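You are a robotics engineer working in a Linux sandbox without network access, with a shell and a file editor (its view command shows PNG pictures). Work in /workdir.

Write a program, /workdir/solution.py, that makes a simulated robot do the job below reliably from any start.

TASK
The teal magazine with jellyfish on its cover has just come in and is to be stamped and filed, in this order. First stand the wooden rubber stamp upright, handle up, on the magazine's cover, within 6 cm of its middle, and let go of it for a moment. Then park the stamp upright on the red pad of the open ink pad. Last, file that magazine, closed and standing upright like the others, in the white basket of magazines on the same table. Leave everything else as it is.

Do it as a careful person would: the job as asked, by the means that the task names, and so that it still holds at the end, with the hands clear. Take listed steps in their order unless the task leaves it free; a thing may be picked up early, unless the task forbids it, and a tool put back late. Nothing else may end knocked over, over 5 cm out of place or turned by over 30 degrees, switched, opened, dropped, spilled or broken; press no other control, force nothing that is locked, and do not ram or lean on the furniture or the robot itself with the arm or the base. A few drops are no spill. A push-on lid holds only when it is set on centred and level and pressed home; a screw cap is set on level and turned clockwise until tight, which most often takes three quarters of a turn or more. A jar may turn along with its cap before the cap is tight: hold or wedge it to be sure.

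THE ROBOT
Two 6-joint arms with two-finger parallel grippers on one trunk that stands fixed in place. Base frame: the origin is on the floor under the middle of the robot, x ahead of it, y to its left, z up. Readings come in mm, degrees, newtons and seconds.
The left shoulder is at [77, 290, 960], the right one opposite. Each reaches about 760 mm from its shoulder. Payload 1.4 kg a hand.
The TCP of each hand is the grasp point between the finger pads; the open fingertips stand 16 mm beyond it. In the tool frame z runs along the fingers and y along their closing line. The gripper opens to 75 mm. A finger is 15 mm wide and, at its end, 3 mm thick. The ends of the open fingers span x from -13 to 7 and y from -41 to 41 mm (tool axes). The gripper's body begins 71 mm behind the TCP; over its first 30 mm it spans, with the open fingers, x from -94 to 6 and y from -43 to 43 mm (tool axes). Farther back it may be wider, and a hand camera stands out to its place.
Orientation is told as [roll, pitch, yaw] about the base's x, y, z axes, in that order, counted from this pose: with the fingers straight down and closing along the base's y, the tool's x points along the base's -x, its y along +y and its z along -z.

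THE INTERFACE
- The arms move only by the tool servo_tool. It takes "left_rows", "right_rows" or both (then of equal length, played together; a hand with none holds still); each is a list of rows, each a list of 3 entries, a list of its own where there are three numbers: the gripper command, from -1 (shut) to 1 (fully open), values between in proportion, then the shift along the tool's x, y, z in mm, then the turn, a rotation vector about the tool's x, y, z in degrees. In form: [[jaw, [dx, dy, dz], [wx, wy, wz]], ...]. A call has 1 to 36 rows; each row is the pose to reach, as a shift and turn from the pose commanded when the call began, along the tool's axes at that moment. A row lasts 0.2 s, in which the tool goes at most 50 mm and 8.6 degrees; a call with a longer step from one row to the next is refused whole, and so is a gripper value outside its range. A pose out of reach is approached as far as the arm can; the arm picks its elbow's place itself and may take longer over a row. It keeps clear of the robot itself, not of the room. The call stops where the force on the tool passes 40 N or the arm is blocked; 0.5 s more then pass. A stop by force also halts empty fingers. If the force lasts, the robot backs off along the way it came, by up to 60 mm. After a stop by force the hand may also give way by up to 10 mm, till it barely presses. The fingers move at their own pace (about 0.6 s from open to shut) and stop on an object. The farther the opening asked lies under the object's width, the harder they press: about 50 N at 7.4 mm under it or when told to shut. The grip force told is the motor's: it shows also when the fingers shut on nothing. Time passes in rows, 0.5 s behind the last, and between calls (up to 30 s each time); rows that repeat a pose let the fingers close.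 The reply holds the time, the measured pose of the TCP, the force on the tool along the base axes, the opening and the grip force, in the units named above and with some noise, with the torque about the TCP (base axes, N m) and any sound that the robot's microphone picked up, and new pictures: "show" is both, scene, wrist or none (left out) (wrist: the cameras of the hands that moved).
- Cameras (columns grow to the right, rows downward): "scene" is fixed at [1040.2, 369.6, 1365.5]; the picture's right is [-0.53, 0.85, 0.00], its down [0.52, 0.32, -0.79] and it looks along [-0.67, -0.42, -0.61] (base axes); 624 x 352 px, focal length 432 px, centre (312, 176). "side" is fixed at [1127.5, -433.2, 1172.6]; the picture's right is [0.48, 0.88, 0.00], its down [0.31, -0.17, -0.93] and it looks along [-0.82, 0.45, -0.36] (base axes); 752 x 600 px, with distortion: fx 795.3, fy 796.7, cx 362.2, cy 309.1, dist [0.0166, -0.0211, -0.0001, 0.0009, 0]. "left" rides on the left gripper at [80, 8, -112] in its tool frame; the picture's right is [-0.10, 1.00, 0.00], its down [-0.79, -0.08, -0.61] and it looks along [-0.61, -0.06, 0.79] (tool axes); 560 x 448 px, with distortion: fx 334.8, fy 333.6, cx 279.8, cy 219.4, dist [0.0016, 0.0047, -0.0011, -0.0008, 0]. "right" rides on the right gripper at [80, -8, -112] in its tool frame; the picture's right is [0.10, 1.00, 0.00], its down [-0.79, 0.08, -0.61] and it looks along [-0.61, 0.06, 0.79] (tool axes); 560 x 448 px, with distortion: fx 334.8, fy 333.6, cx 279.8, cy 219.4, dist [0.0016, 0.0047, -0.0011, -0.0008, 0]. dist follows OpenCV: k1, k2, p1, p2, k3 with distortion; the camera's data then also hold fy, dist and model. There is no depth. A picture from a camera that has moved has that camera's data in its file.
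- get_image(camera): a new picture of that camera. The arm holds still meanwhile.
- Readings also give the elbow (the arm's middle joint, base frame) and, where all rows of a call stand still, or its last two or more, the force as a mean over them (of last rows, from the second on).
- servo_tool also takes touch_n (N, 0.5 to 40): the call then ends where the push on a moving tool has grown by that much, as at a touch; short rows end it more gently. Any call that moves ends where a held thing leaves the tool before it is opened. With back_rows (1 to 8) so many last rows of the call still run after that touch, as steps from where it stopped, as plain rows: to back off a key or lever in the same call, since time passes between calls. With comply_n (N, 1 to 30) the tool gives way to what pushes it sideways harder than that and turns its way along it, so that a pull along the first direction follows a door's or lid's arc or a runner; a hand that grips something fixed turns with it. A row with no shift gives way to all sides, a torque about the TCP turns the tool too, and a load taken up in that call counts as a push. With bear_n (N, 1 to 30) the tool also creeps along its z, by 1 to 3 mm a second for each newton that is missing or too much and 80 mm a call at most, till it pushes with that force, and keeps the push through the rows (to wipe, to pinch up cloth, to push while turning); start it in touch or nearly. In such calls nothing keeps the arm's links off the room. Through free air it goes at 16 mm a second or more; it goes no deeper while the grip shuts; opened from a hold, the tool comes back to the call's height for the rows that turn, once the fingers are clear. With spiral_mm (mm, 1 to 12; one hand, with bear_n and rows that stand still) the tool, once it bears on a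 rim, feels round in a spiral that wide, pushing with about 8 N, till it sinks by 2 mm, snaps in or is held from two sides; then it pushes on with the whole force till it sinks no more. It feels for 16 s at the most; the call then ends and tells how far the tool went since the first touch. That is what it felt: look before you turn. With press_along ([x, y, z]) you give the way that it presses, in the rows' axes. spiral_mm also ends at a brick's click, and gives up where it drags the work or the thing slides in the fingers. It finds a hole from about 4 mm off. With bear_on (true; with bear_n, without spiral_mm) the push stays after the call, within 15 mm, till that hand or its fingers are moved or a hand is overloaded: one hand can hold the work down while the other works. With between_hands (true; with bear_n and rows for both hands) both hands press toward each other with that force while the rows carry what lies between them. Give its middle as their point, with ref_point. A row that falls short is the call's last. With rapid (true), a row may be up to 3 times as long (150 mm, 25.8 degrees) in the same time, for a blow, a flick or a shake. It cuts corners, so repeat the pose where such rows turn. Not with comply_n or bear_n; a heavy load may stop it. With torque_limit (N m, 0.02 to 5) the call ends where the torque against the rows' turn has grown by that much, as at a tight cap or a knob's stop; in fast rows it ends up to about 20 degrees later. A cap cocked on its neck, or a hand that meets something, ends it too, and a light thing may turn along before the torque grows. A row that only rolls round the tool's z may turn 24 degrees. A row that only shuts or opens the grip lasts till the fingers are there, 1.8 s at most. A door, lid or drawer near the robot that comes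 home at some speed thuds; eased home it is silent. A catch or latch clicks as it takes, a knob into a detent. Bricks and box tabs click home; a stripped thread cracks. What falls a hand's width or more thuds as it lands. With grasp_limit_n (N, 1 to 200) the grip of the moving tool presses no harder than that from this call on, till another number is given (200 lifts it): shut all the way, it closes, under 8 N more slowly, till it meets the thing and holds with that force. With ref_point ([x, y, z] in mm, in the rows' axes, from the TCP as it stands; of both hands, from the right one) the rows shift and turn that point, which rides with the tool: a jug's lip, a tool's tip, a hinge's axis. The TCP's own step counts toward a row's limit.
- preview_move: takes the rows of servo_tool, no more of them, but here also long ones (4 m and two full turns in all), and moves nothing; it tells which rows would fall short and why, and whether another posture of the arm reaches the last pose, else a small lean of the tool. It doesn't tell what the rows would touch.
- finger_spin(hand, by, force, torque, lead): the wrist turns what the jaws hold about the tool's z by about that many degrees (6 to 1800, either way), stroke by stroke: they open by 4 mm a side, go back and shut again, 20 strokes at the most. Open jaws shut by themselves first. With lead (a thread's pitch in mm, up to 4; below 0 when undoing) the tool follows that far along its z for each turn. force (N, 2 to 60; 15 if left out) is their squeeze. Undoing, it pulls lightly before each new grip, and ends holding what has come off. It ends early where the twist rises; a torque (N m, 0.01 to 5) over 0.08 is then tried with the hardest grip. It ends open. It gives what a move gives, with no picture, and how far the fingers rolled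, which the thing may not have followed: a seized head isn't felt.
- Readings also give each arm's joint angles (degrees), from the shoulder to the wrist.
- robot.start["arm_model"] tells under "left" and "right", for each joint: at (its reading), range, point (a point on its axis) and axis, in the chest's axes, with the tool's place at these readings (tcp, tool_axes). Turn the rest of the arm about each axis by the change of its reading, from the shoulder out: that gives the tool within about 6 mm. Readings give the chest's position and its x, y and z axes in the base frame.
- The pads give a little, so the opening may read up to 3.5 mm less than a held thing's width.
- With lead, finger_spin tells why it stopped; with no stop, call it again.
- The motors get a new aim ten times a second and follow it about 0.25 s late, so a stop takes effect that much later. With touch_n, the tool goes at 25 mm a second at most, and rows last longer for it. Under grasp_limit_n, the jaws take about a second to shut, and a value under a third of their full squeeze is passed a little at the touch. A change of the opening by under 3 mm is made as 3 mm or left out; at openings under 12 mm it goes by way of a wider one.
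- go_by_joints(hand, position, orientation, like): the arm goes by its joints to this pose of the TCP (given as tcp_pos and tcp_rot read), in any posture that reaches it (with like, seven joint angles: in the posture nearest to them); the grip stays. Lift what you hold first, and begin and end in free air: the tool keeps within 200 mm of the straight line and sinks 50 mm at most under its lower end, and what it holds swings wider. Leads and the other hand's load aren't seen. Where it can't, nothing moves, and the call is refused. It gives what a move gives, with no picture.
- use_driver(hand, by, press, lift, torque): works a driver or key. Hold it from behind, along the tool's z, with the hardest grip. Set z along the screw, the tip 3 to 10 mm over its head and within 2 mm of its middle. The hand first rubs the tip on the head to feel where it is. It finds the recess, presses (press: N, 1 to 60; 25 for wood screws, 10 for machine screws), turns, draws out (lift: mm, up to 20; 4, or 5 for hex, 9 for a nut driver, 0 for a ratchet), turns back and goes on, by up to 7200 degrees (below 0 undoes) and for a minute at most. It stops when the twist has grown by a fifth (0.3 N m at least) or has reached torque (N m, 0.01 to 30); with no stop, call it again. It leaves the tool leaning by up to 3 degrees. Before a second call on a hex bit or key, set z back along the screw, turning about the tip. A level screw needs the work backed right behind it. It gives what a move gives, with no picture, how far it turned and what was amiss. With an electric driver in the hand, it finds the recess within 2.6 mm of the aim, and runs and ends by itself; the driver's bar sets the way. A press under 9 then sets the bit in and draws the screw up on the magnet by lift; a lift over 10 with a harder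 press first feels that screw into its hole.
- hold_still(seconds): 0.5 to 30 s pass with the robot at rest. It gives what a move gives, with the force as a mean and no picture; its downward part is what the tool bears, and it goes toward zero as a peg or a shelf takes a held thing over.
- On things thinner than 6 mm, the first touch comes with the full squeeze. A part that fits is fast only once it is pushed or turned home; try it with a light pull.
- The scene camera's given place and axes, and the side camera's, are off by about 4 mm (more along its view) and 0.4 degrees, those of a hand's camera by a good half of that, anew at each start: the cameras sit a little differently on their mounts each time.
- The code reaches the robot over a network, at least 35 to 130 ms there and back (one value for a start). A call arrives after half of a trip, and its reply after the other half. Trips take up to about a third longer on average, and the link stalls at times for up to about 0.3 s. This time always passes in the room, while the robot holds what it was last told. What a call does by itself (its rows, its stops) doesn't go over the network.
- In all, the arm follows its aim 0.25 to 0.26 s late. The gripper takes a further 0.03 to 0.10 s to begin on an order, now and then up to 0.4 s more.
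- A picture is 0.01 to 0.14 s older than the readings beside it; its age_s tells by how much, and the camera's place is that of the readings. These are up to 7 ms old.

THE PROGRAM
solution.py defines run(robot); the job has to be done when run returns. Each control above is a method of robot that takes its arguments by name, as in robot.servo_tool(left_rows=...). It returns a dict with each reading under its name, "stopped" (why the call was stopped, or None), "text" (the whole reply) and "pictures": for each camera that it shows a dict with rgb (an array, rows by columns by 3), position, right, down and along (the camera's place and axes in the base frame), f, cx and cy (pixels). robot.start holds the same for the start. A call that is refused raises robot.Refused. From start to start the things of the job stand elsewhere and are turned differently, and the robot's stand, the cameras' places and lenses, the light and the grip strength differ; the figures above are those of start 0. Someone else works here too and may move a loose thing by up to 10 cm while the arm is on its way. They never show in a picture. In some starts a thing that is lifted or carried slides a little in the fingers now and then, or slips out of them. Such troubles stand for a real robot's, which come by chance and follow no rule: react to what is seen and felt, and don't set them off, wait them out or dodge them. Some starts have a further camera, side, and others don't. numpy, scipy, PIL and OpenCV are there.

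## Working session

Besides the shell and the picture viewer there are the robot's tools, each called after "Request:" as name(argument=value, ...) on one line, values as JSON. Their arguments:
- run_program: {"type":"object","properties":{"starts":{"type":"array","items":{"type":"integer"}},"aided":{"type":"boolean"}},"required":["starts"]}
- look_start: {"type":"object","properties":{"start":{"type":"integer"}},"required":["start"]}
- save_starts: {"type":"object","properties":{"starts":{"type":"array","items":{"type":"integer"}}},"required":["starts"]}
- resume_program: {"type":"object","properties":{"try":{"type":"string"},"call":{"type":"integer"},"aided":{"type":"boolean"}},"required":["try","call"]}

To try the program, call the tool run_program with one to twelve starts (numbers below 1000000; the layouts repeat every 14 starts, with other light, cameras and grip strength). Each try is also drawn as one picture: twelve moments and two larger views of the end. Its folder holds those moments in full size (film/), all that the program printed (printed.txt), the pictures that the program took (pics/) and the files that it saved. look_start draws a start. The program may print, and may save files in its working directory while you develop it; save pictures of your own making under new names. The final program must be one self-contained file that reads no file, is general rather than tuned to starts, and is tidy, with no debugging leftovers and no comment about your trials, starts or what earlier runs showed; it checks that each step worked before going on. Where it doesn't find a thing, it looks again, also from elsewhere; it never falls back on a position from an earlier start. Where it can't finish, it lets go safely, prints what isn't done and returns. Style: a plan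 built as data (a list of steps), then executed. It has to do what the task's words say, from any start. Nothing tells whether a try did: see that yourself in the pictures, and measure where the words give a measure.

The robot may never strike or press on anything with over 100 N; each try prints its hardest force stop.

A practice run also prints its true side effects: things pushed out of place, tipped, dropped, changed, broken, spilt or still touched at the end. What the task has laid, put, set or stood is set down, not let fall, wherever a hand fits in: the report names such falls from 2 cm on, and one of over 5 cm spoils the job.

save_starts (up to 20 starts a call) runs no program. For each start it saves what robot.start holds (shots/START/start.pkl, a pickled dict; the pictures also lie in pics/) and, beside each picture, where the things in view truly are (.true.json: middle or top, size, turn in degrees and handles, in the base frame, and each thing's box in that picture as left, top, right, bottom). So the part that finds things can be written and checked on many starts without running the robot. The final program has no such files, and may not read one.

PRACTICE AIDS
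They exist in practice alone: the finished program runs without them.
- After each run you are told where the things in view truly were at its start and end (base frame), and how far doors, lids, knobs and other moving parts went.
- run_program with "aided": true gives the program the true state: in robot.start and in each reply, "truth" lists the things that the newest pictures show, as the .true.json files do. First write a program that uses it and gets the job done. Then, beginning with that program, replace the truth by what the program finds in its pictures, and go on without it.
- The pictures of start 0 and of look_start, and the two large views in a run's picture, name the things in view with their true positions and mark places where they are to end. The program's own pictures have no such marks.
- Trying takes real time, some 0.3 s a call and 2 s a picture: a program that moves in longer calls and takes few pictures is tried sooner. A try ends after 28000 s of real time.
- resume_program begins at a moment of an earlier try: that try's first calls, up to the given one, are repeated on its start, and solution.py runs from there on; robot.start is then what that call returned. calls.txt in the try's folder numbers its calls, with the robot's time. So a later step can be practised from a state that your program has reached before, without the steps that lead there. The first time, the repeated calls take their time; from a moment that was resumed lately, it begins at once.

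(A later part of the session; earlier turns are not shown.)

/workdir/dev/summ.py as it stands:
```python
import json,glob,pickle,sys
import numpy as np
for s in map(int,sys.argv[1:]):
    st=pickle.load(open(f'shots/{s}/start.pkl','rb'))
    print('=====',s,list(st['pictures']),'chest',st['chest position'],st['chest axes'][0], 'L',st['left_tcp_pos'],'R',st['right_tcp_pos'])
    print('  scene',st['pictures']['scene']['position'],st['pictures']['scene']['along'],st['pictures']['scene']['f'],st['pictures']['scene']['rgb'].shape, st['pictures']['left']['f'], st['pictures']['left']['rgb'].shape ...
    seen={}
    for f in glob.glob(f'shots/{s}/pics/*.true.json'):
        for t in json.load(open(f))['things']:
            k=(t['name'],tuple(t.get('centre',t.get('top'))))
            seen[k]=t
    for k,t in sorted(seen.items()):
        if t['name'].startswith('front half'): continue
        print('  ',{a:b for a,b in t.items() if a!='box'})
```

View /workdir/view/all_scene.png

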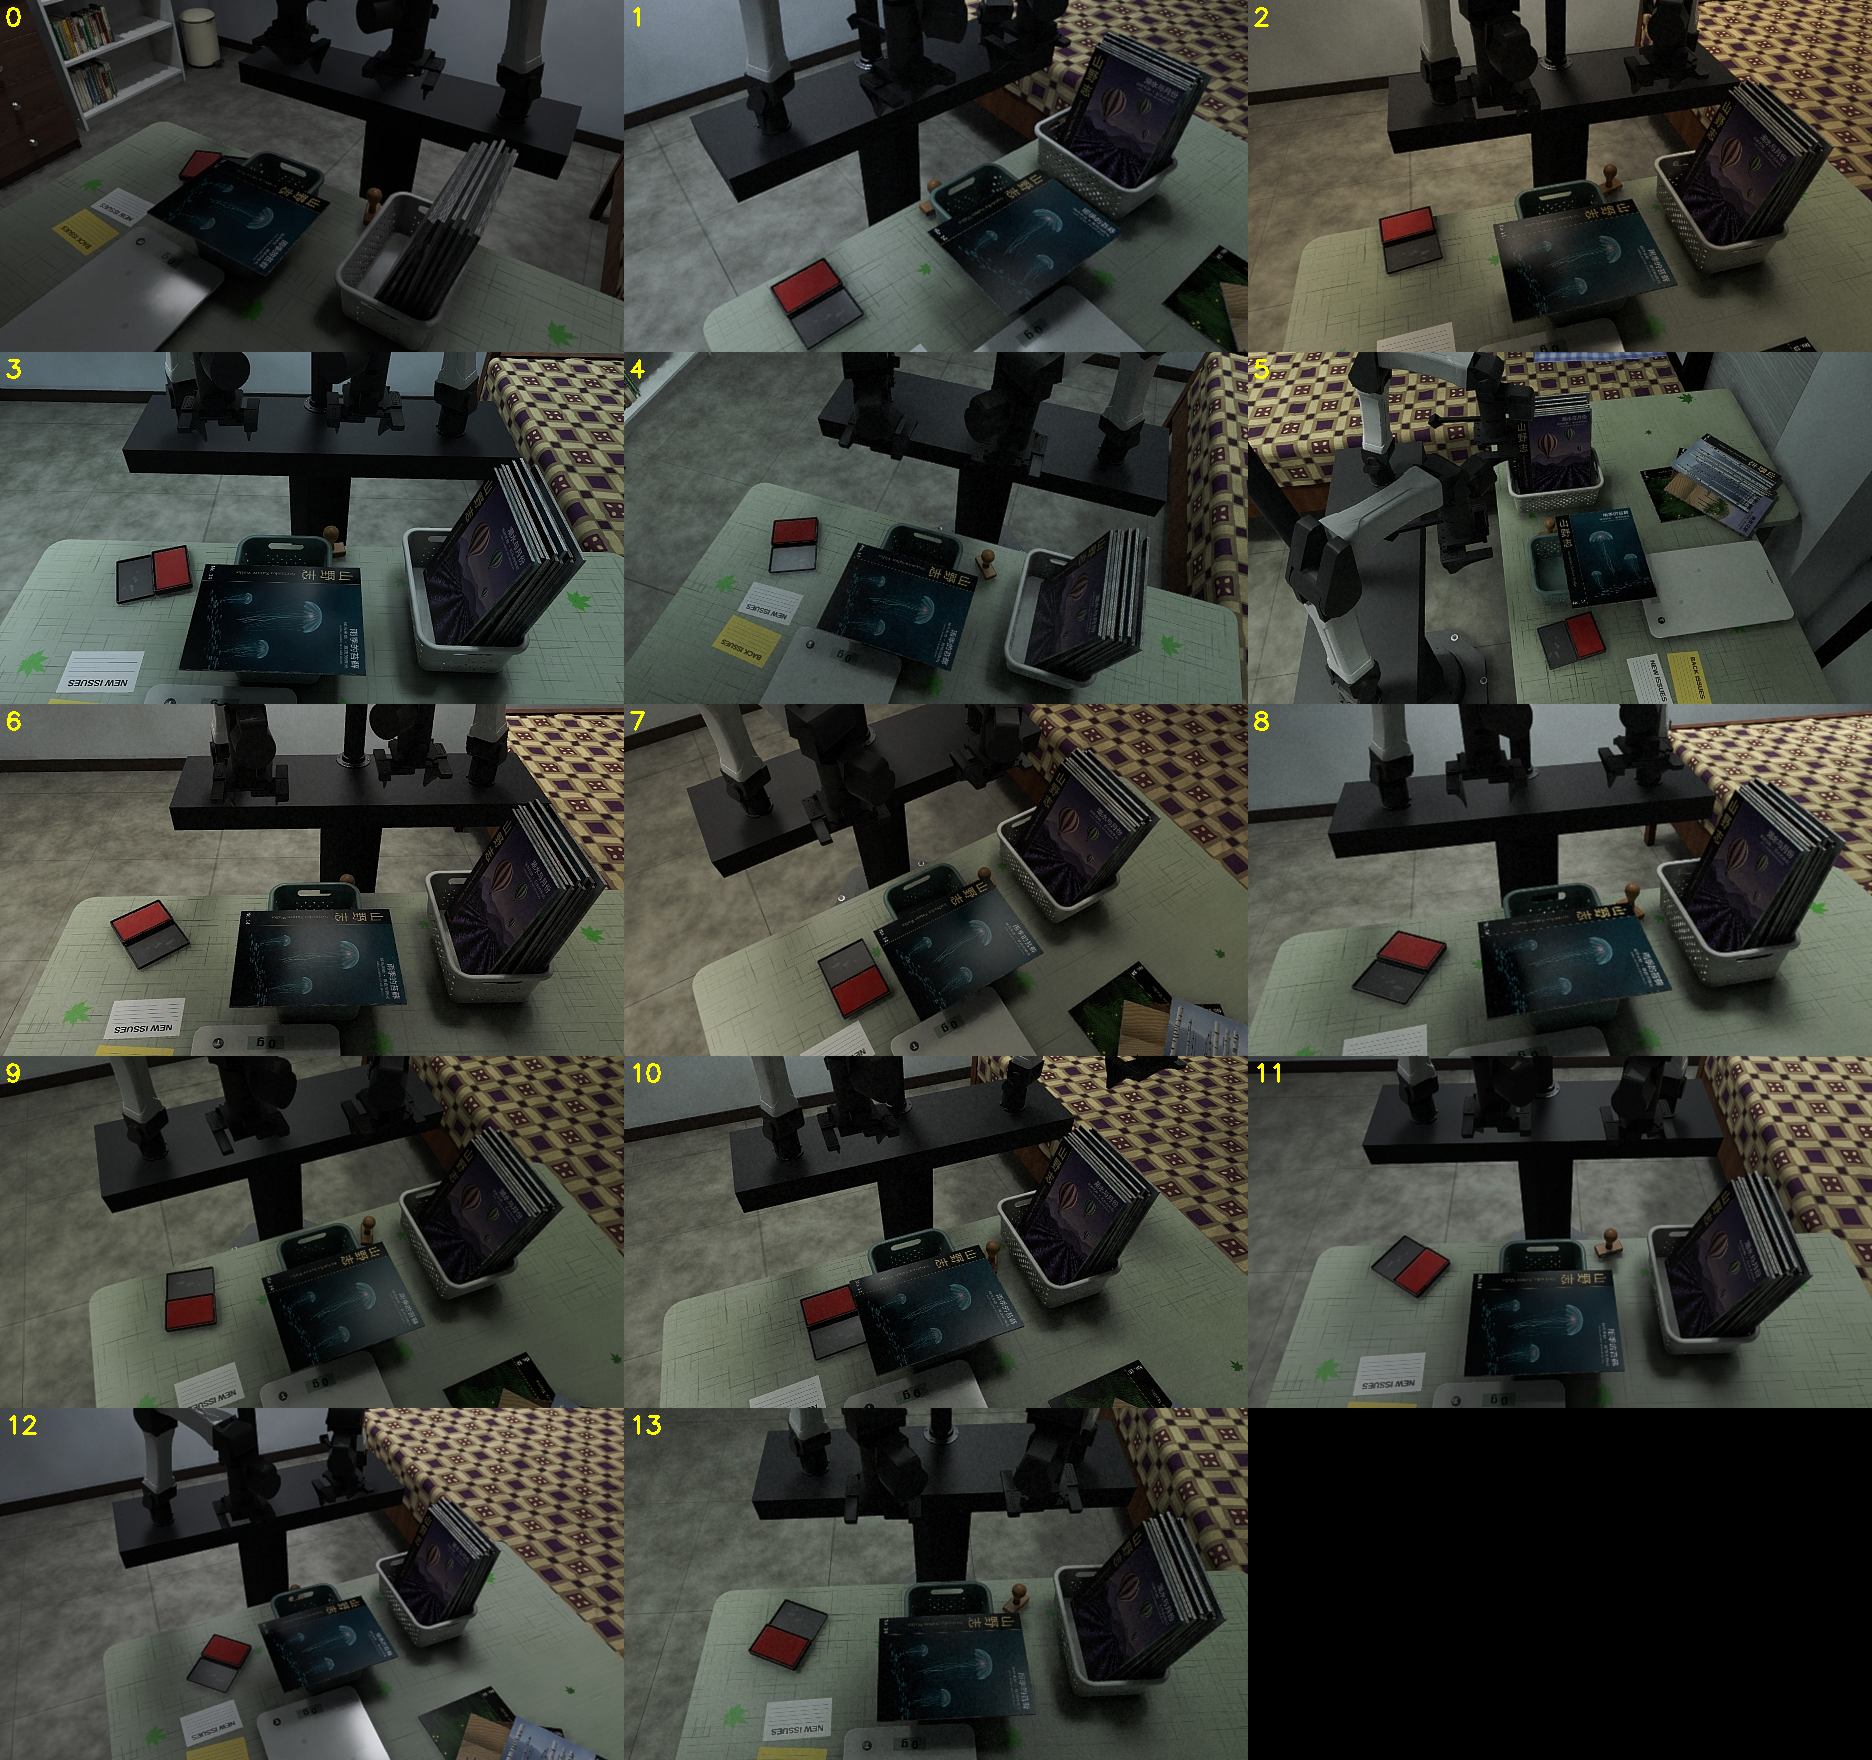

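View /workdir/view/all_left.png

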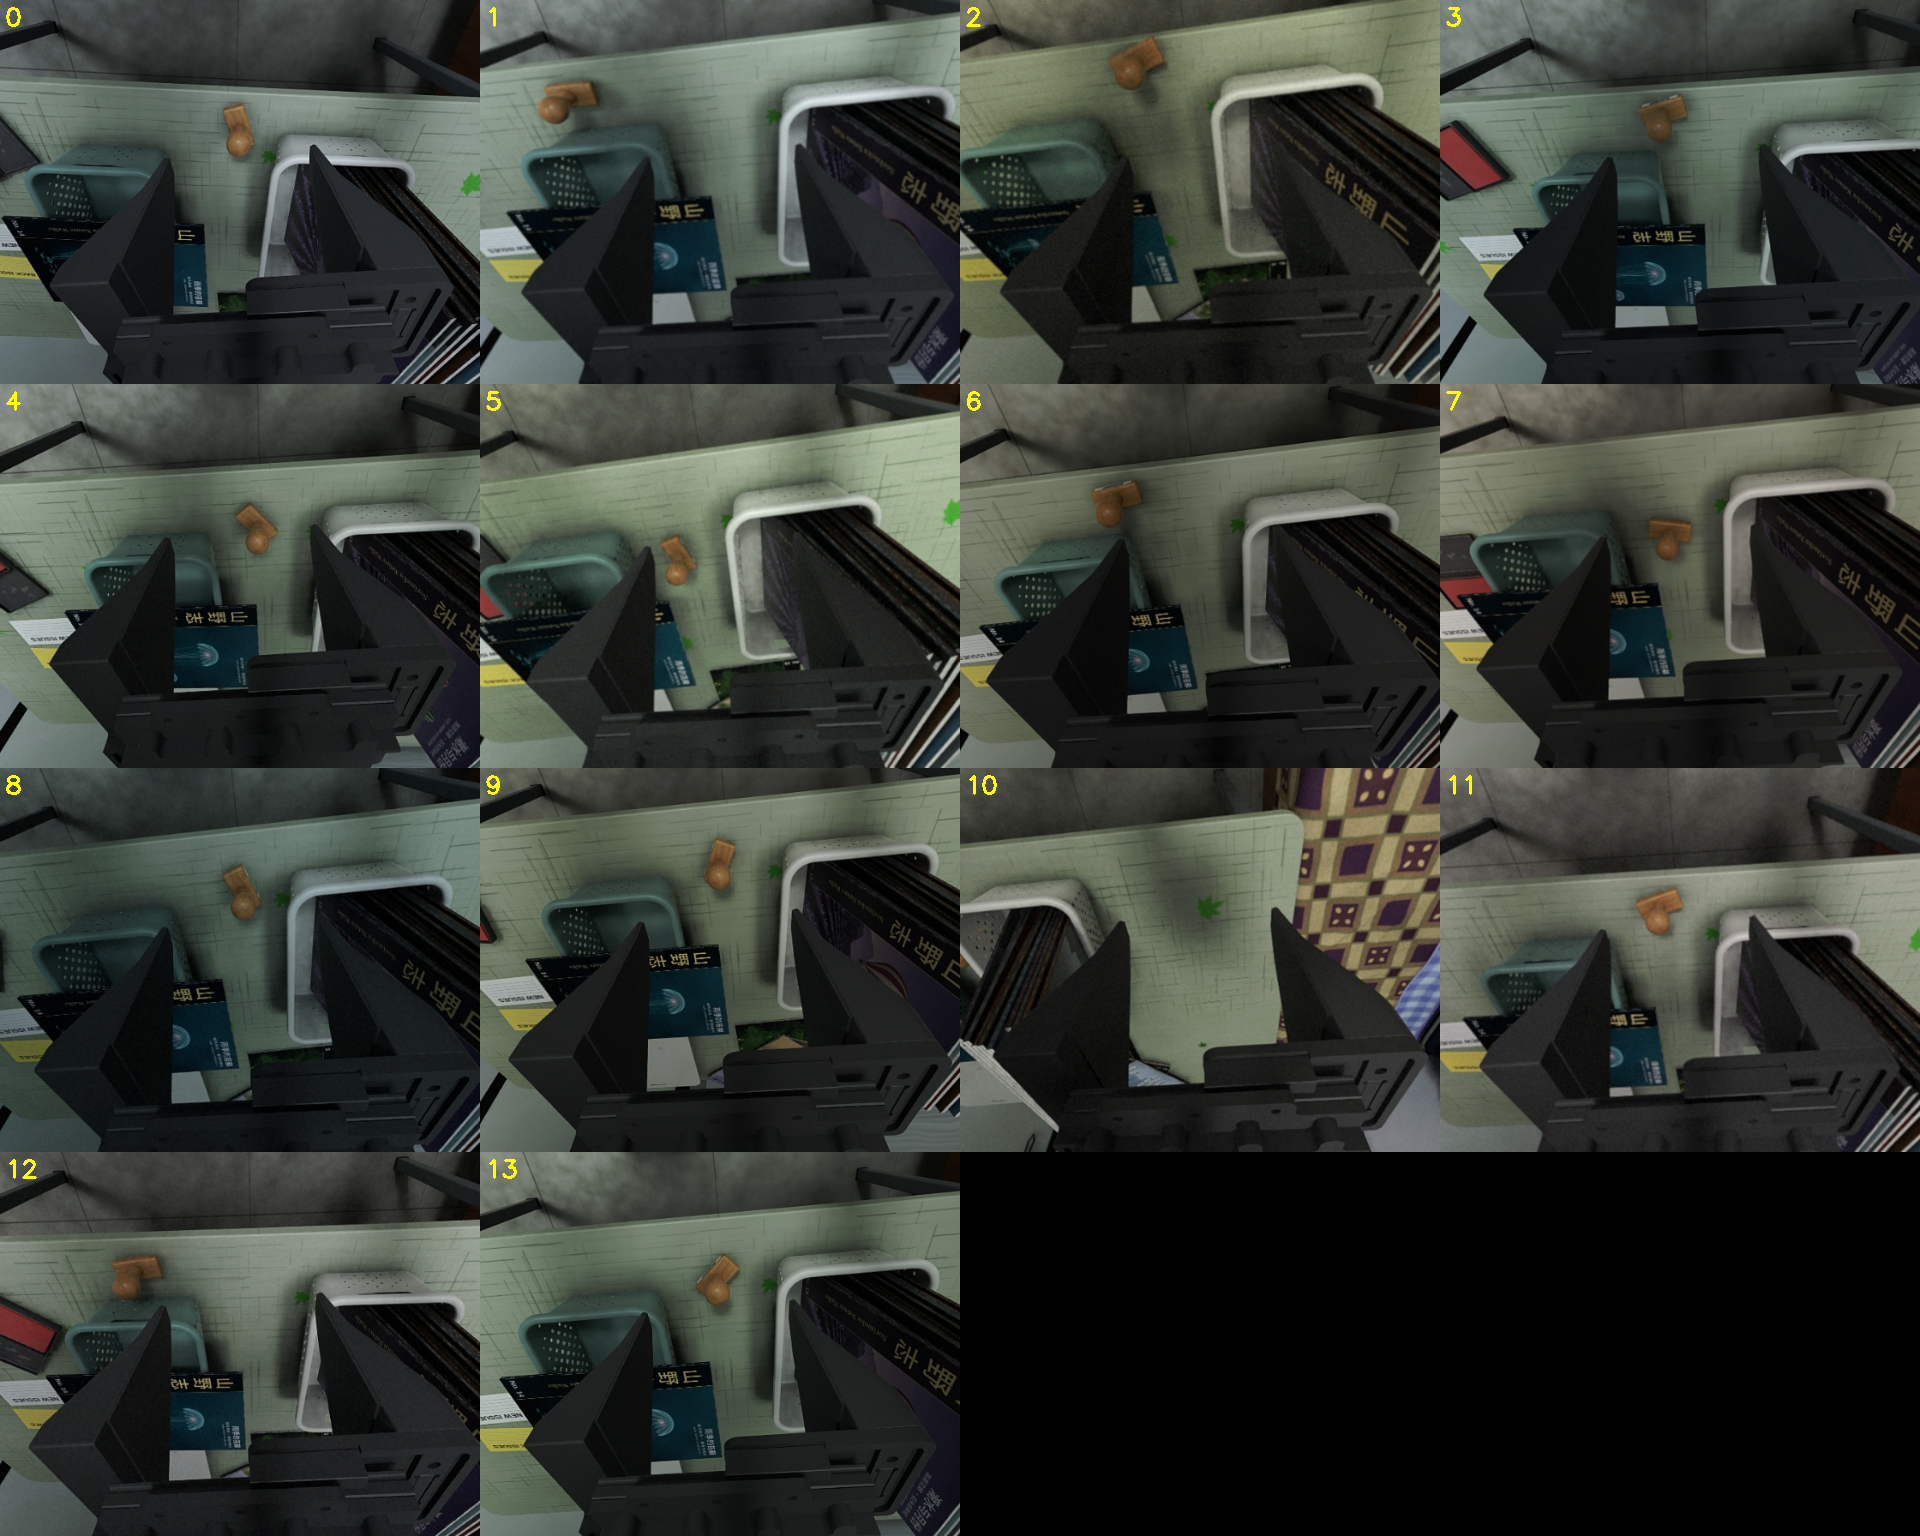

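View /workdir/view/all_side.png

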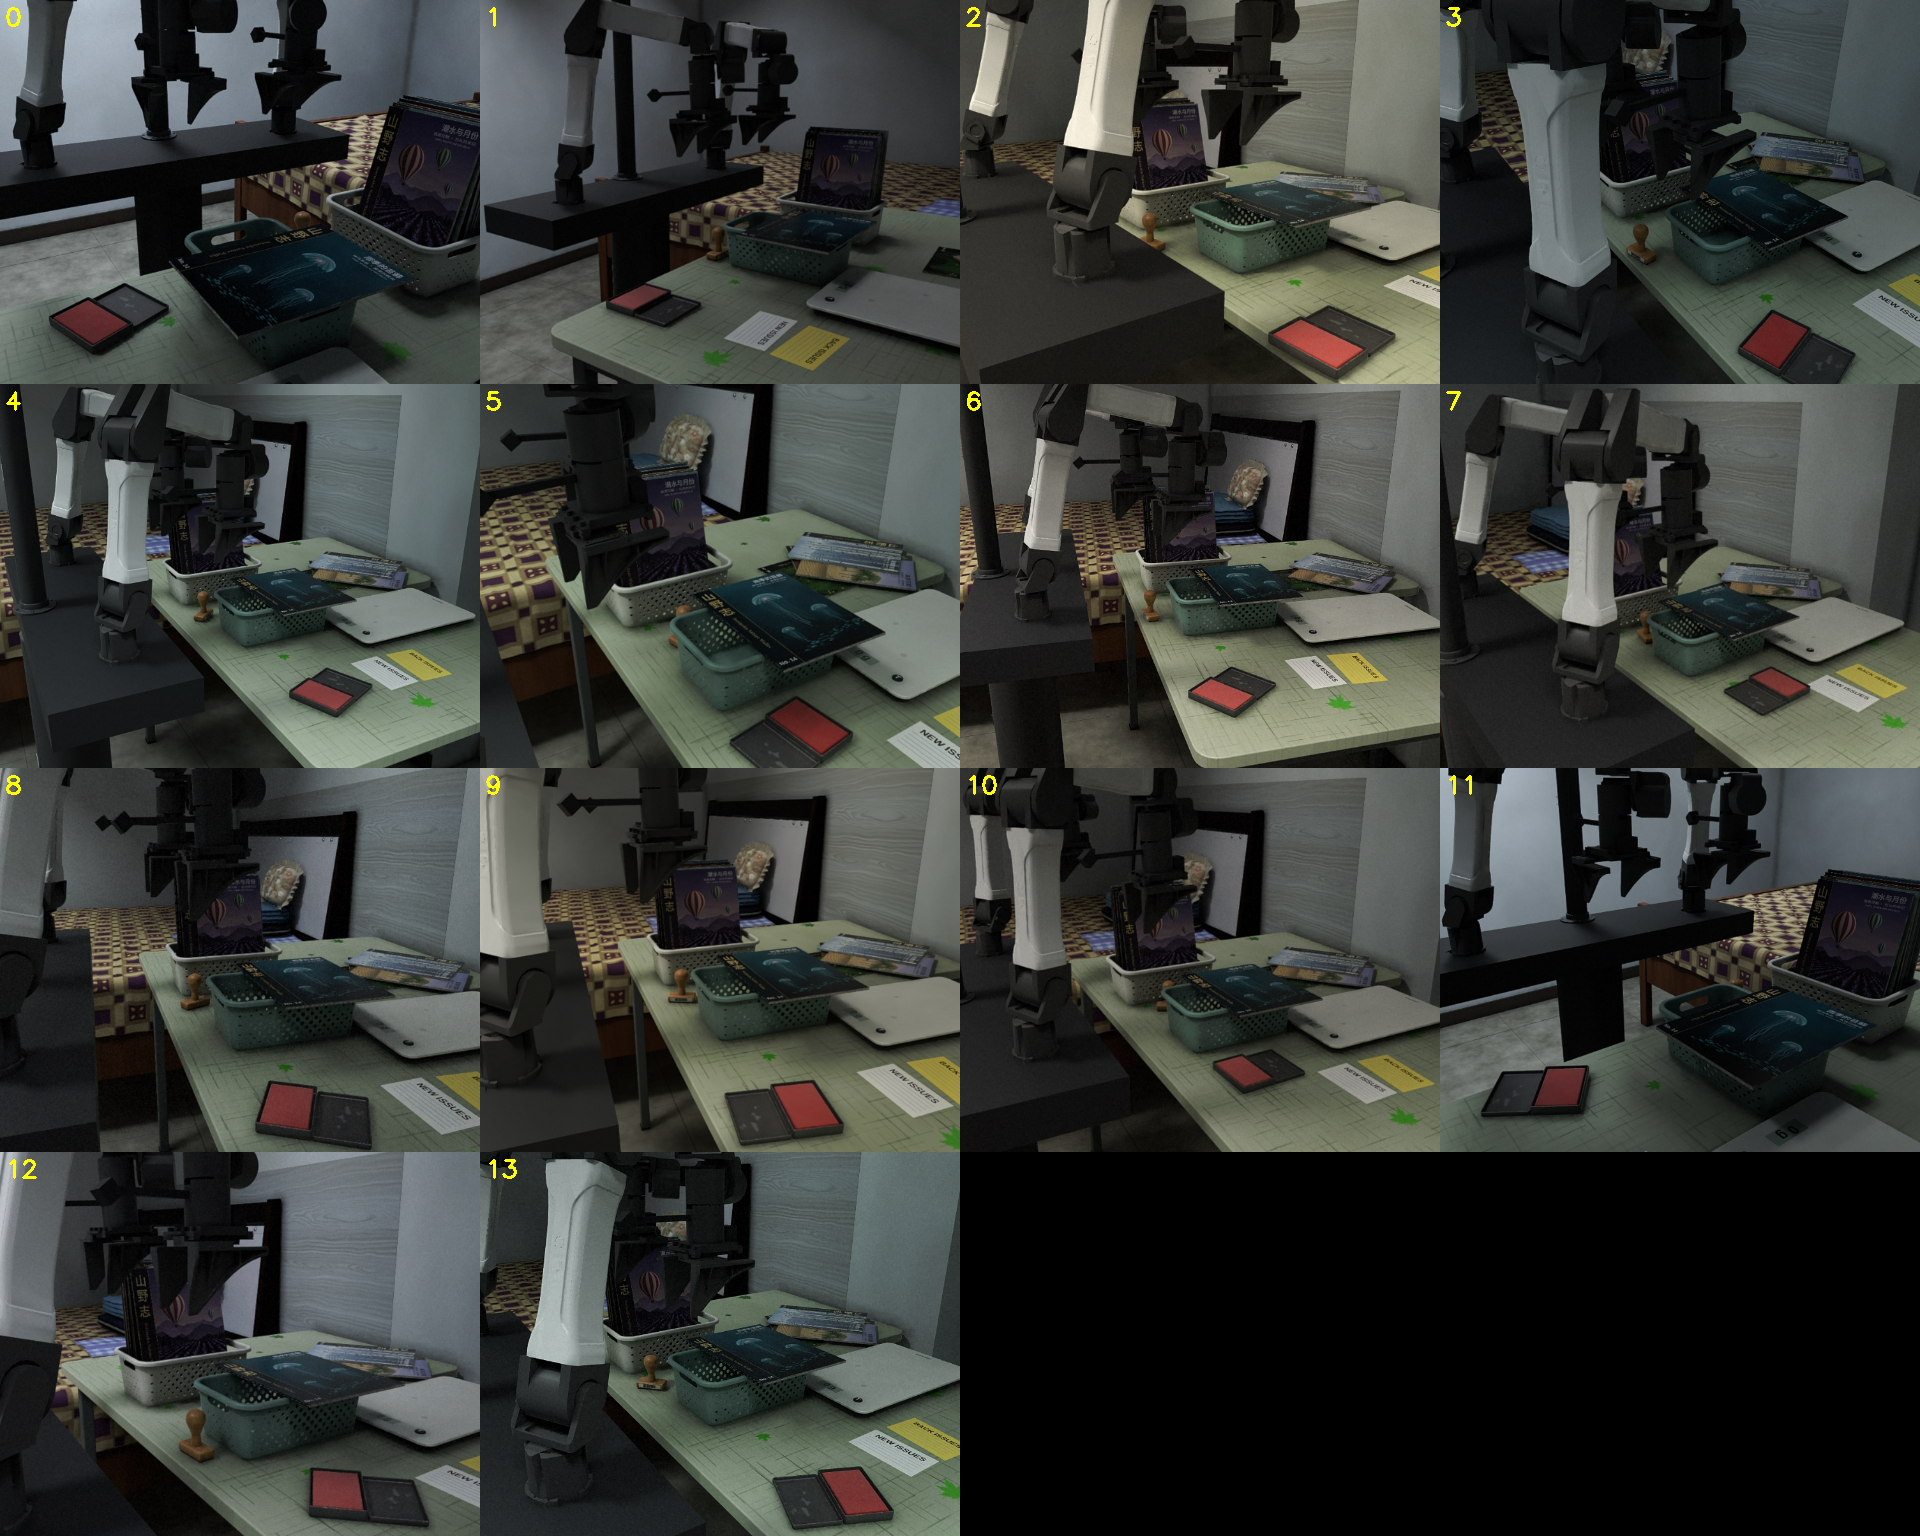

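```bash
cd /workdir; python3 - <<'E'
import pickle,numpy as np,cv2
def crop(s,cam,box,k,g=0.5):
    st=pickle.load(open(f'shots/{s}/start.pkl','rb'))
    im=st['pictures'][cam]['rgb'][:,:,::-1]
    im=im[box[1]:box[3],box[0]:box[2]]
    im=(255*(im/255.)**g).astype(np.uint8)
    return cv2.resize(im,None,fx=k,fy=k,interpolation=cv2.INTER_CUBIC)
a=crop(0,'side',(170,0,570,250),2); b=crop(2,'side',(200,0,600,250),2)
c=crop(1,'side',(220,0,620,250),2); d=crop(9,'side',(100,0,500,250),2)
cv2.imwrite('view/grip.png',np.vstack([np.hstack([a,b]),np.hstack([c,d])]))
E
```

```text
(no output)
```

View /workdir/view/grip.png

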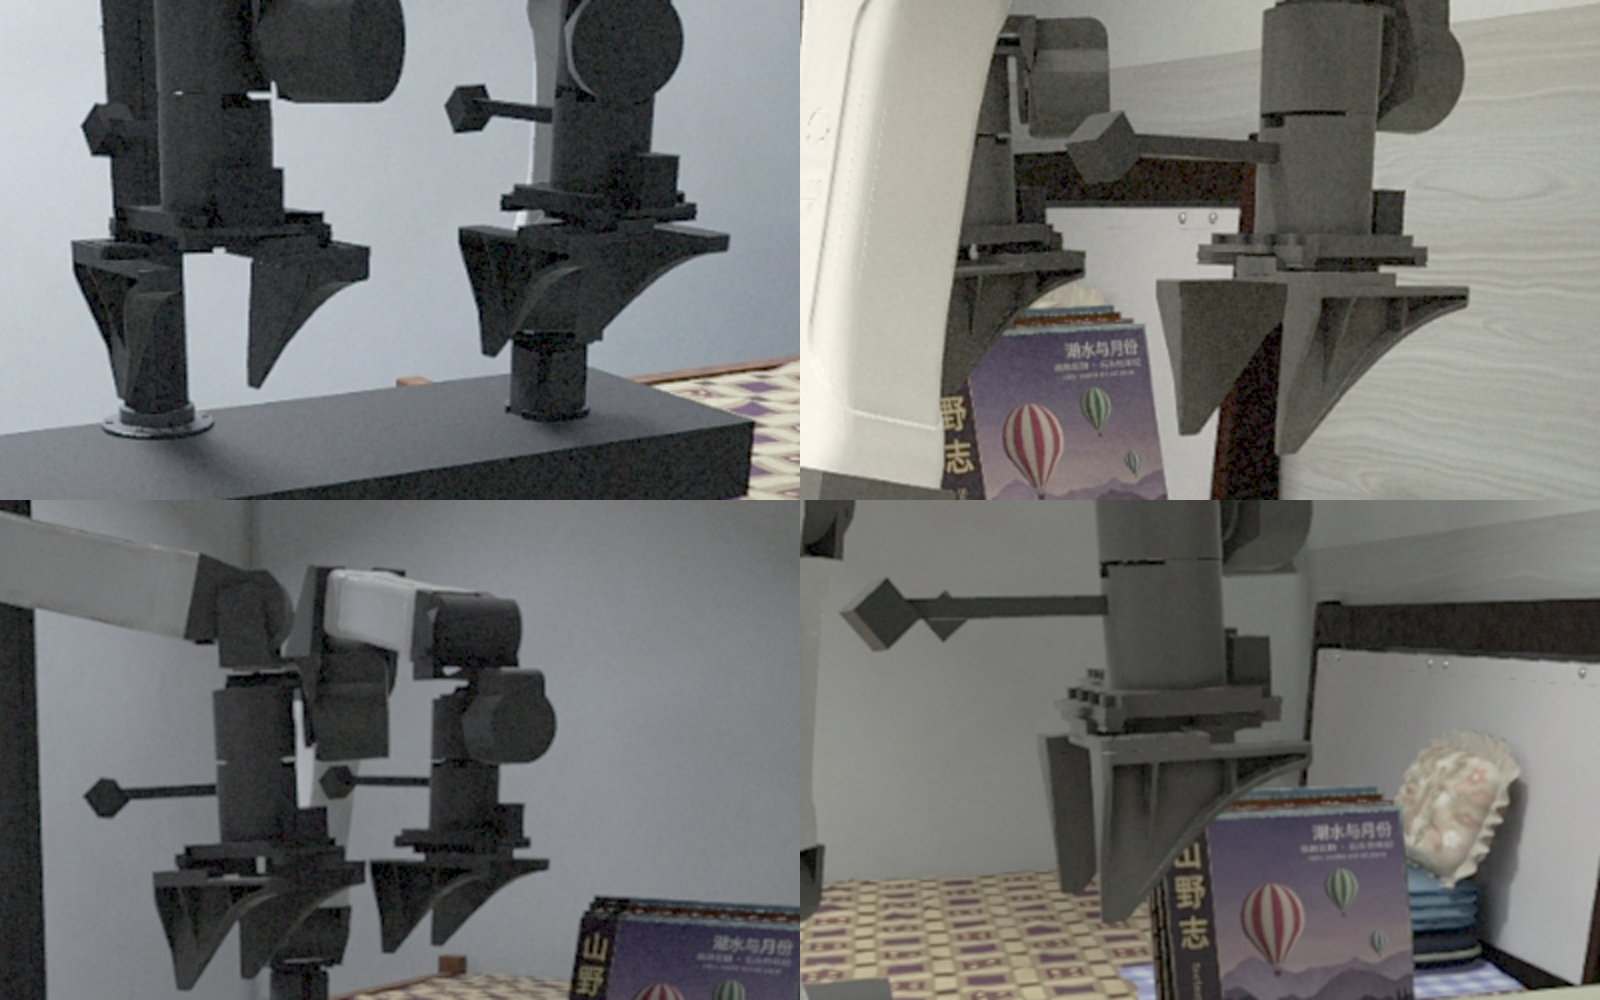

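Request:
save_starts(starts=[14,15,16,17,18,19,20,21,22,23,24,25,26,27,1000,1001,54321,777777,999999,31337])

```text
shots/14: start.pkl, pics/000_scene.true.json, pics/000_right.true.json, pics/000_left.true.json, pics/000_side.true.json
shots/15: start.pkl, pics/000_scene.true.json, pics/000_right.true.json, pics/000_left.true.json, pics/000_side.true.json
shots/16: start.pkl, pics/000_scene.true.json, pics/000_right.true.json, pics/000_left.true.json, pics/000_side.true.json
shots/17: start.pkl, pics/000_scene.true.json, pics/000_right.true.json, pics/000_left.true.json, pics/000_side.true.json
shots/18: start.pkl, pics/000_scene.true.json, pics/000_right.true.json, pics/000_left.true.json, pics/000_side.true.json
shots/19: start.pkl, pics/000_scene.true.json, pics/000_right.true.json, pics/000_left.true.json, pics/000_side.true.json
shots/20: start.pkl, pics/000_scene.true.json, pics/000_right.true.json, pics/000_left.true.json, pics/000_side.true.json
shots/21: start.pkl, pics/000_scene.true.json, pics/000_right.true.json, pics/000_left.true.json, pics/000_side.true.json
shots/22: start.pkl, pics/000_scene.true.json, pics/000_right.true.json, pics/000_left.true.json, pics/000_side.true.json
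shots/23: start.pkl, pics/000_scene.true.json, pics/000_right.true.json, pics/000_left.true.json, pics/000_side.true.json
shots/24: start.pkl, pics/000_scene.true.json, pics/000_right.true.json, pics/000_left.true.json, pics/000_side.true.json
shots/25: start.pkl, pics/000_scene.true.json, pics/000_right.true.json, pics/000_left.true.json, pics/000_side.true.json
shots/26: start.pkl, pics/000_scene.true.json, pics/000_right.true.json, pics/000_left.true.json, pics/000_side.true.json
shots/27: start.pkl, pics/000_scene.true.json, pics/000_right.true.json, pics/000_left.true.json, pics/000_side.true.json
shots/1000: start.pkl, pics/000_scene.true.json, pics/000_right.true.json, pics/000_left.true.json, pics/000_side.true.json
shots/1001: start.pkl, pics/000_scene.true.json, pics/000_right.true.json, pics/000_left.true.json, pics/000_side.true.json
shots/54321: start.pkl, pics/000_scene.true.json, pics/000_right.true.json, pics/000_left.true.json, pics/000_side.true.json
shots/777777: start.pkl, pics/000_scene.true.json, pics/000_right.true.json, pics/000_left.true.json, pics/000_side.true.json
shots/999999: start.pkl, pics/000_scene.true.json, pics/000_right.true.json, pics/000_left.true.json, pics/000_side.true.json
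shots/31337: start.pkl, pics/000_scene.true.json, pics/000_right.true.json, pics/000_left.true.json, pics/000_side.true.json
```

```bash
cd /workdir; python3 dev/summ.py 14 15 16 1000 54321 999999 | grep -v "'tilt': [78]" | cut -c1-200
cat > dev/kin.py <<'E'
import numpy as np, pickle
from scipy.spatial.transform import Rotation as Rot
R0=np.diag([-1.,1,-1])
def rot(axis,deg):
    a=np.asarray(axis,float); return Rot.from_rotvec(a/np.linalg.norm(a)*np.radians(deg)).as_matrix()
def rpy2R(rpy): return Rot.from_euler('xyz',rpy,degrees=True).as_matrix()@R0
def R2rpy(R): return Rot.from_matrix(R@R0.T).as_euler('xyz',degrees=True)
def rvec(R): return Rot.from_matrix(R).as_rotvec(degrees=True)
class Arm:
    def __init__(s,start,side):
        m=start['arm_model'][side]; ix=[0,1,3,4,5,6]
        s.at=np.array(m['at'])[ix]; s.rng=np.array(m['range'])[ix]
        s.pt=np.array(m['point'])[ix]+[0,0,960]; s.ax=np.array(m['axis'])[ix]; s.ax/=np.linalg.norm(s.ax,axis=1)[:,None]
        s.tcp=np.array(m['tcp'])+[0,0,960]; s.R=Rot.from_matrix(np.array(m['tool_axes']).T).as_matrix()
    def fk(s,q,full=False):
        R=np.eye(3); t=np.zeros(3); P=[];A=[]
        for i in range(6):
            P.append(R@s.pt[i]+t); A.append(R@s.ax[i])
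            Ri=rot(s.ax[i],q[i]-s.at[i]); t=t+R@(s.pt[i]-Ri@s.pt[i]); R=R@Ri
        if full: return R@s.tcp+t,R@s.R,np.array(P),np.array(A)
        return R@s.tcp+t,R@s.R
    def ik(s,p,R,q=None,it=60):
        q=s.at.copy() if q is None else np.array(q,float)
        for k in range(it):
            pp,RR,P,A=s.fk(q,True)
            e=np.r_[p-pp,np.radians(rvec(R@RR.T))*200]
            if np.linalg.norm(e)<0.2: break
            J=np.vstack([np.cross(A,pp-P).T,A.T*200])
            d=np.degrees(J.T@np.linalg.solve(J@J.T+100*np.eye(6),e))
            d*=min(1,20/np.abs(d).max())
            q=np.clip(q+d,s.rng[:,0],s.rng[:,1])
        return q,np.linalg.norm(e)
    def margin(s,q): return np.minimum(q-s.rng[:,0],s.rng[:,1]-q).min()
def load(s): return pickle.load(open(f'/workdir/shots/{s}/start.pkl','rb'))
E
cat > dev/t1.py <<'E'
from kin import *
np.set_printoptions(precision=1,suppress=True,linewidth=150)
st=load(0); L=Arm(st,'left'); Rr=Arm(st,'right')
def tilt(az,t): return rot([0,0,1],az)@rot([0,1,0],-t)@R0
for name,A,base in (('L',L,(60,300)),('R',Rr,(60,-300))):
  for p in [(610,-10,883),(560,-110,883),(580,-10,883),(377,163,781),(495,137,781),(342,-95,781),(330,-419,795),(537,-176,795)]:
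    az=np.degrees(np.arctan2(p[1]-base[1],p[0]-base[0]))
    out=[]
    for t in (0,15,30,45,60):
        q,e=A.ik(np.array(p,float),tilt(az,t))
        out.append(f'{t}:'+('--------' if e>1 else f'el{q[2]:.0f}/w{q[3]:.0f}'))
    print(name,p,out)
E
cd dev; python3 t1.py
```

```text
===== 14 ['scene', 'right', 'left', 'side'] chest [0.1, -0.1, 959.9] [1.0, -0.0002, 0.0] L [297.4, 147.1, 1022.4] R [244.2, -119.4, 1033.3]
  scene [1025.9  -27.9 1527.3] [-0.652   0.0082 -0.7581] 463.3 (352, 624, 3) 334.8 (448, 560, 3)
   {'name': 'ink pad', 'top': [470.0, -311.0, 734.0], 'size': [96.0, 58.0], 'yaw': 22.0}
   {'name': 'magazine', 'centre': [610.0, -60.0, 819.0], 'size': [205.0, 275.0, 2.0], 'yaw': 0.0, 'tilt': 0, 'foot_top_z': [818.0, 820.0]}
   {'name': 'rubber stamp', 'centre': [401.0, 120.0, 759.0], 'size': [62.0, 32.0, 78.0], 'yaw': 18.0, 'tilt': 0, 'foot_top_z': [720.0, 798.0], 'handles': [[401.0, 120.0, 781.0]]}
===== 15 ['scene', 'right', 'left', 'side'] chest [-0.0, -0.0, 959.8] [1.0, -0.0002, 0.0] L [258.9, 83.0, 987.0] R [275.4, -187.9, 1023.3]
  scene [ 736.8 -478.4 1617. ] [-0.4313  0.4022 -0.8076] 400.6 (352, 624, 3) 334.8 (448, 560, 3)
   {'name': 'ink pad', 'top': [368.0, -401.0, 734.0], 'size': [96.0, 58.0], 'yaw': -89.0}
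   {'name': 'magazine', 'centre': [560.0, -60.0, 819.0], 'size': [205.0, 275.0, 2.0], 'yaw': 0.0, 'tilt': 0, 'foot_top_z': [818.0, 820.0]}
   {'name': 'rubber stamp', 'centre': [342.0, -95.0, 759.0], 'size': [62.0, 32.0, 78.0], 'yaw': 89.0, 'tilt': 0, 'foot_top_z': [720.0, 798.0], 'handles': [[342.0, -95.0, 781.0]]}
   {'name': 'white plastic basket', 'top': [480.0, 250.0, 723.0], 'size': [226.0, 132.0], 'yaw': 0.0}
===== 16 ['scene', 'right', 'left', 'side'] chest [0.2, 0.2, 959.9] [1.0, -0.0002, 0.0] L [265.6, 66.5, 1021.0] R [313.1, -239.7, 987.1]
  scene [ 942.5  -95.1 1579. ] [-0.613   0.0077 -0.7901] 442.7 (352, 624, 3) 334.8 (448, 560, 3)
   {'name': 'ink pad', 'top': [330.0, -419.0, 734.0], 'size': [96.0, 58.0], 'yaw': -83.0}
   {'name': 'ink pad', 'centre': [366.0, -415.0, 728.0], 'size': [110.0, 144.0, 16.0], 'yaw': -83.0, 'tilt': 0, 'foot_top_z': [720.0, 736.0]}
   {'name': 'magazine', 'centre': [560.0, -110.0, 819.0], 'size': [205.0, 275.0, 2.0], 'yaw': 0.0, 'tilt': 0, 'foot_top_z': [818.0, 820.0]}
   {'name': 'rubber stamp', 'centre': [326.0, 31.0, 759.0], 'size': [62.0, 32.0, 78.0], 'yaw': 108.0, 'tilt': 0, 'foot_top_z': [720.0, 798.0], 'handles': [[326.0, 31.0, 781.0]]}
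===== 1000 ['scene', 'right', 'left', 'side'] chest [-0.1, -0.1, 960.1] [1.0, -0.0002, 0.0] L [269.3, 49.7, 987.9] R [302.0, -253.5, 986.6]
  scene [ 963.  -686.9 1867.6] [-0.4675  0.4126 -0.7818] 483.6 (352, 624, 3) 334.8 (448, 560, 3)
   {'name': 'ink pad', 'top': [394.0, -468.0, 734.0], 'size': [96.0, 58.0], 'yaw': -54.0}
   {'name': 'magazine', 'centre': [560.0, -110.0, 819.0], 'size': [205.0, 275.0, 2.0], 'yaw': 0.0, 'tilt': 0, 'foot_top_z': [818.0, 820.0]}
   {'name': 'rubber stamp', 'centre': [335.0, -40.0, 759.0], 'size': [62.0, 32.0, 78.0], 'yaw': -83.0, 'tilt': 0, 'foot_top_z': [720.0, 798.0], 'handles': [[335.0, -40.0, 781.0]]}
   {'name': 'white plastic basket', 'top': [480.0, 200.0, 723.0], 'size': [226.0, 132.0], 'yaw': 0.0}
===== 54321 ['scene', 'right', 'left', 'side'] chest [-0.0, -0.1, 959.9] [1.0, -0.0002, 0.0] L [257.8, 92.6, 1024.0] R [348.0, -243.4, 986.7]
  scene [1158.3 -429.4 1806.4] [-0.6086  0.2767 -0.7437] 483.6 (352, 624, 3) 334.8 (448, 560, 3)
   {'name': 'ink pad', 'top': [368.0, -401.0, 734.0], 'size': [96.0, 58.0], 'yaw': -89.0}
   {'name': 'ink pad', 'centre': [404.0, -400.0, 728.0], 'size': [110.0, 144.0, 16.0], 'yaw': -89.0, 'tilt': 0, 'foot_top_z': [720.0, 736.0]}
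   {'name': 'magazine', 'centre': [560.0, -60.0, 819.0], 'size': [205.0, 275.0, 2.0], 'yaw': 0.0, 'tilt': 0, 'foot_top_z': [818.0, 820.0]}
   {'name': 'plastic basket', 'centre': [510.0, -60.0, 769.0], 'size': [271.0, 177.0, 98.0], 'yaw': 0.0, 'tilt': 0, 'foot_top_z': [720.0, 818.0]}
   {'name': 'rubber stamp', 'centre': [342.0, -95.0, 759.0], 'size': [62.0, 32.0, 78.0], 'yaw': 89.0, 'tilt': 0, 'foot_top_z': [720.0, 798.0], 'handles': [[342.0, -95.0, 781.0]]}
===== 999999 ['scene', 'right', 'left', 'side'] chest [0.0, 0.0, 960.0] [1.0, -0.0002, 0.0] L [306.1, 128.9, 987.4] R [288.7, -165.4, 1018.6]
  scene [ 863.3 -408.6 1514.1] [-0.4945  0.391  -0.7763] 424.5 (352, 624, 3) 334.8 (448, 560, 3)
   {'name': 'ink pad', 'top': [524.0, -269.0, 734.0], 'size': [96.0, 58.0], 'yaw': 91.0}
   {'name': 'magazine', 'centre': [560.0, -60.0, 819.0], 'size': [205.0, 275.0, 2.0], 'yaw': 0.0, 'tilt': 0, 'foot_top_z': [818.0, 820.0]}
   {'name': 'rubber stamp', 'centre': [431.0, 91.0, 759.0], 'size': [62.0, 32.0, 78.0], 'yaw': 77.0, 'tilt': 0, 'foot_top_z': [720.0, 798.0], 'handles': [[431.0, 91.0, 781.0]]}
   {'name': 'white plastic basket', 'top': [480.0, 250.0, 723.0], 'size': [226.0, 132.0], 'yaw': 0.0}
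L (610, -10, 883) ['0:--------', '15:--------', '30:--------', '45:el52/w27', '60:el80/w-7']
L (560, -110, 883) ['0:--------', '15:--------', '30:--------', '45:el40/w32', '60:el73/w-4']
L (580, -10, 883) ['0:--------', '15:--------', '30:--------', '45:el66/w20', '60:el90/w-11']
L (377, 163, 781) ['0:el101/w41', '15:el119/w19', '30:el136/w-5', '45:el151/w-34', '60:el162/w-71']
L (495, 137, 781) ['0:el49/w65', '15:el81/w35', '30:el103/w8', '45:el121/w-20', '60:el134/w-50']
L (342, -95, 781) ['0:el27/w76', '15:el72/w39', '30:el97/w11', '45:el115/w-17', '60:el128/w-47']
L (330, -419, 795) ['0:--------', '15:--------', '30:--------', '45:--------', '60:--------']
L (537, -176, 795) ['0:--------', '15:--------', '30:--------', '45:el17/w34', '60:el64/w-10']
R (610, -10, 883) ['0:--------', '15:--------', '30:--------', '45:el57/w24', '60:el84/w-9']
R (560, -110, 883) ['0:--------', '15:--------', '30:el68/w38', '45:el94/w8', '60:el112/w-20']
R (580, -10, 883) ['0:--------', '15:--------', '30:el14/w63', '45:el71/w18', '60:el93/w-13']
R (377, 163, 781) ['0:--------', '15:--------', '30:el67/w25', '45:el91/w-5', '60:el107/w-35']
R (495, 137, 781) ['0:--------', '15:--------', '30:el14/w52', '45:el69/w6', '60:el88/w-25']
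R (342, -95, 781) ['0:el100/w41', '15:el118/w19', '30:el135/w-5', '45:el150/w-34', '60:el161/w-70']
R (330, -419, 795) ['0:el115/w37', '15:el131/w17', '30:el147/w-5', '45:el162/w-33', '60:el174/w-76']
R (537, -176, 795) ['0:--------', '15:el68/w43', '30:el94/w15', '45:el113/w-14', '60:el126/w-43']
```

```bash
cd /workdir
cat > solution.py <<'E'
import sys,pickle
sys.path.insert(0,'/workdir/dev')
from kin import *
np.set_printoptions(precision=1,suppress=True,linewidth=150)
def tilt(az,t,roll=0): return rot([0,0,1],az)@rot([0,1,0],-t)@R0@rot([0,0,1],roll)
def run(robot):
    st=robot.start; log=[('start',None,st)]
    for side,sg in (('right',-1),('left',1)):
        A=Arm(st,side); rep=st
        pc=np.array(st[side+'_tcp_pos']); Rc=rpy2R(st[side+'_tcp_rot']); qc=A.at.copy()
        def goq(q,pic=True):
            nonlocal pc,Rc,qc,rep
            n=2
            while True:
                P=[A.fk(qc+(q-qc)*i/n) for i in range(n+1)]
                if all(np.linalg.norm(a[0]-b[0])<35 and np.linalg.norm(rvec(a[1].T@b[1]))<7 for a,b in zip(P,P[1:])): break
                n+=1
            rows=[[1,(Rc.T@(p-pc)).tolist(),rvec(Rc.T@R).tolist()] for p,R in P[1:]]
            rep=robot.servo_tool(**{side+'_rows':rows+rows[-1:]})
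            pc,Rc=P[-1]; qc=q
            qm=np.array(rep[side+'_joint angles'])[[0,1,3,4,5,6]]
            print(side,'dp',np.array(rep[side+'_tcp_pos'])-pc,'dr',rvec(rpy2R(rep[side+'_tcp_rot'])@Rc.T),'dq',qm-q,'F',rep[side+'_force'],rep['stopped'])
            if pic:
                im=robot.get_image(camera=side); log.append((side,(pc,Rc,qc),im))
        poses=[((300,150,1080),-20,0,0),((350,100,1050),-20,15,0),((400,60,1000),-30,20,0),((450,0,960),-30,30,0),((450,0,960),-30,30,50),((450,0,960),-30,30,-50),
               ((420,30,940),0,30,0),((400,80,960),-30,0,0),((400,80,960),-60,20,0),((350,60,1050),-30,35,0),((400,60,1000),-30,20,0),((300,150,1080),-20,0,0),((250,300,1080),0,0,0)]
        for p,az,t,roll in poses:
            p=np.array([p[0],p[1]*sg,p[2]],float)
            q,e=A.ik(p,tilt(az*sg,t,roll),qc)
            if e>1: print('unreach',p); continue
            goq(q)
    print(rep['text'])
    pickle.dump(log,open('log.pkl','wb'))
E
```

```text
(no output)
```

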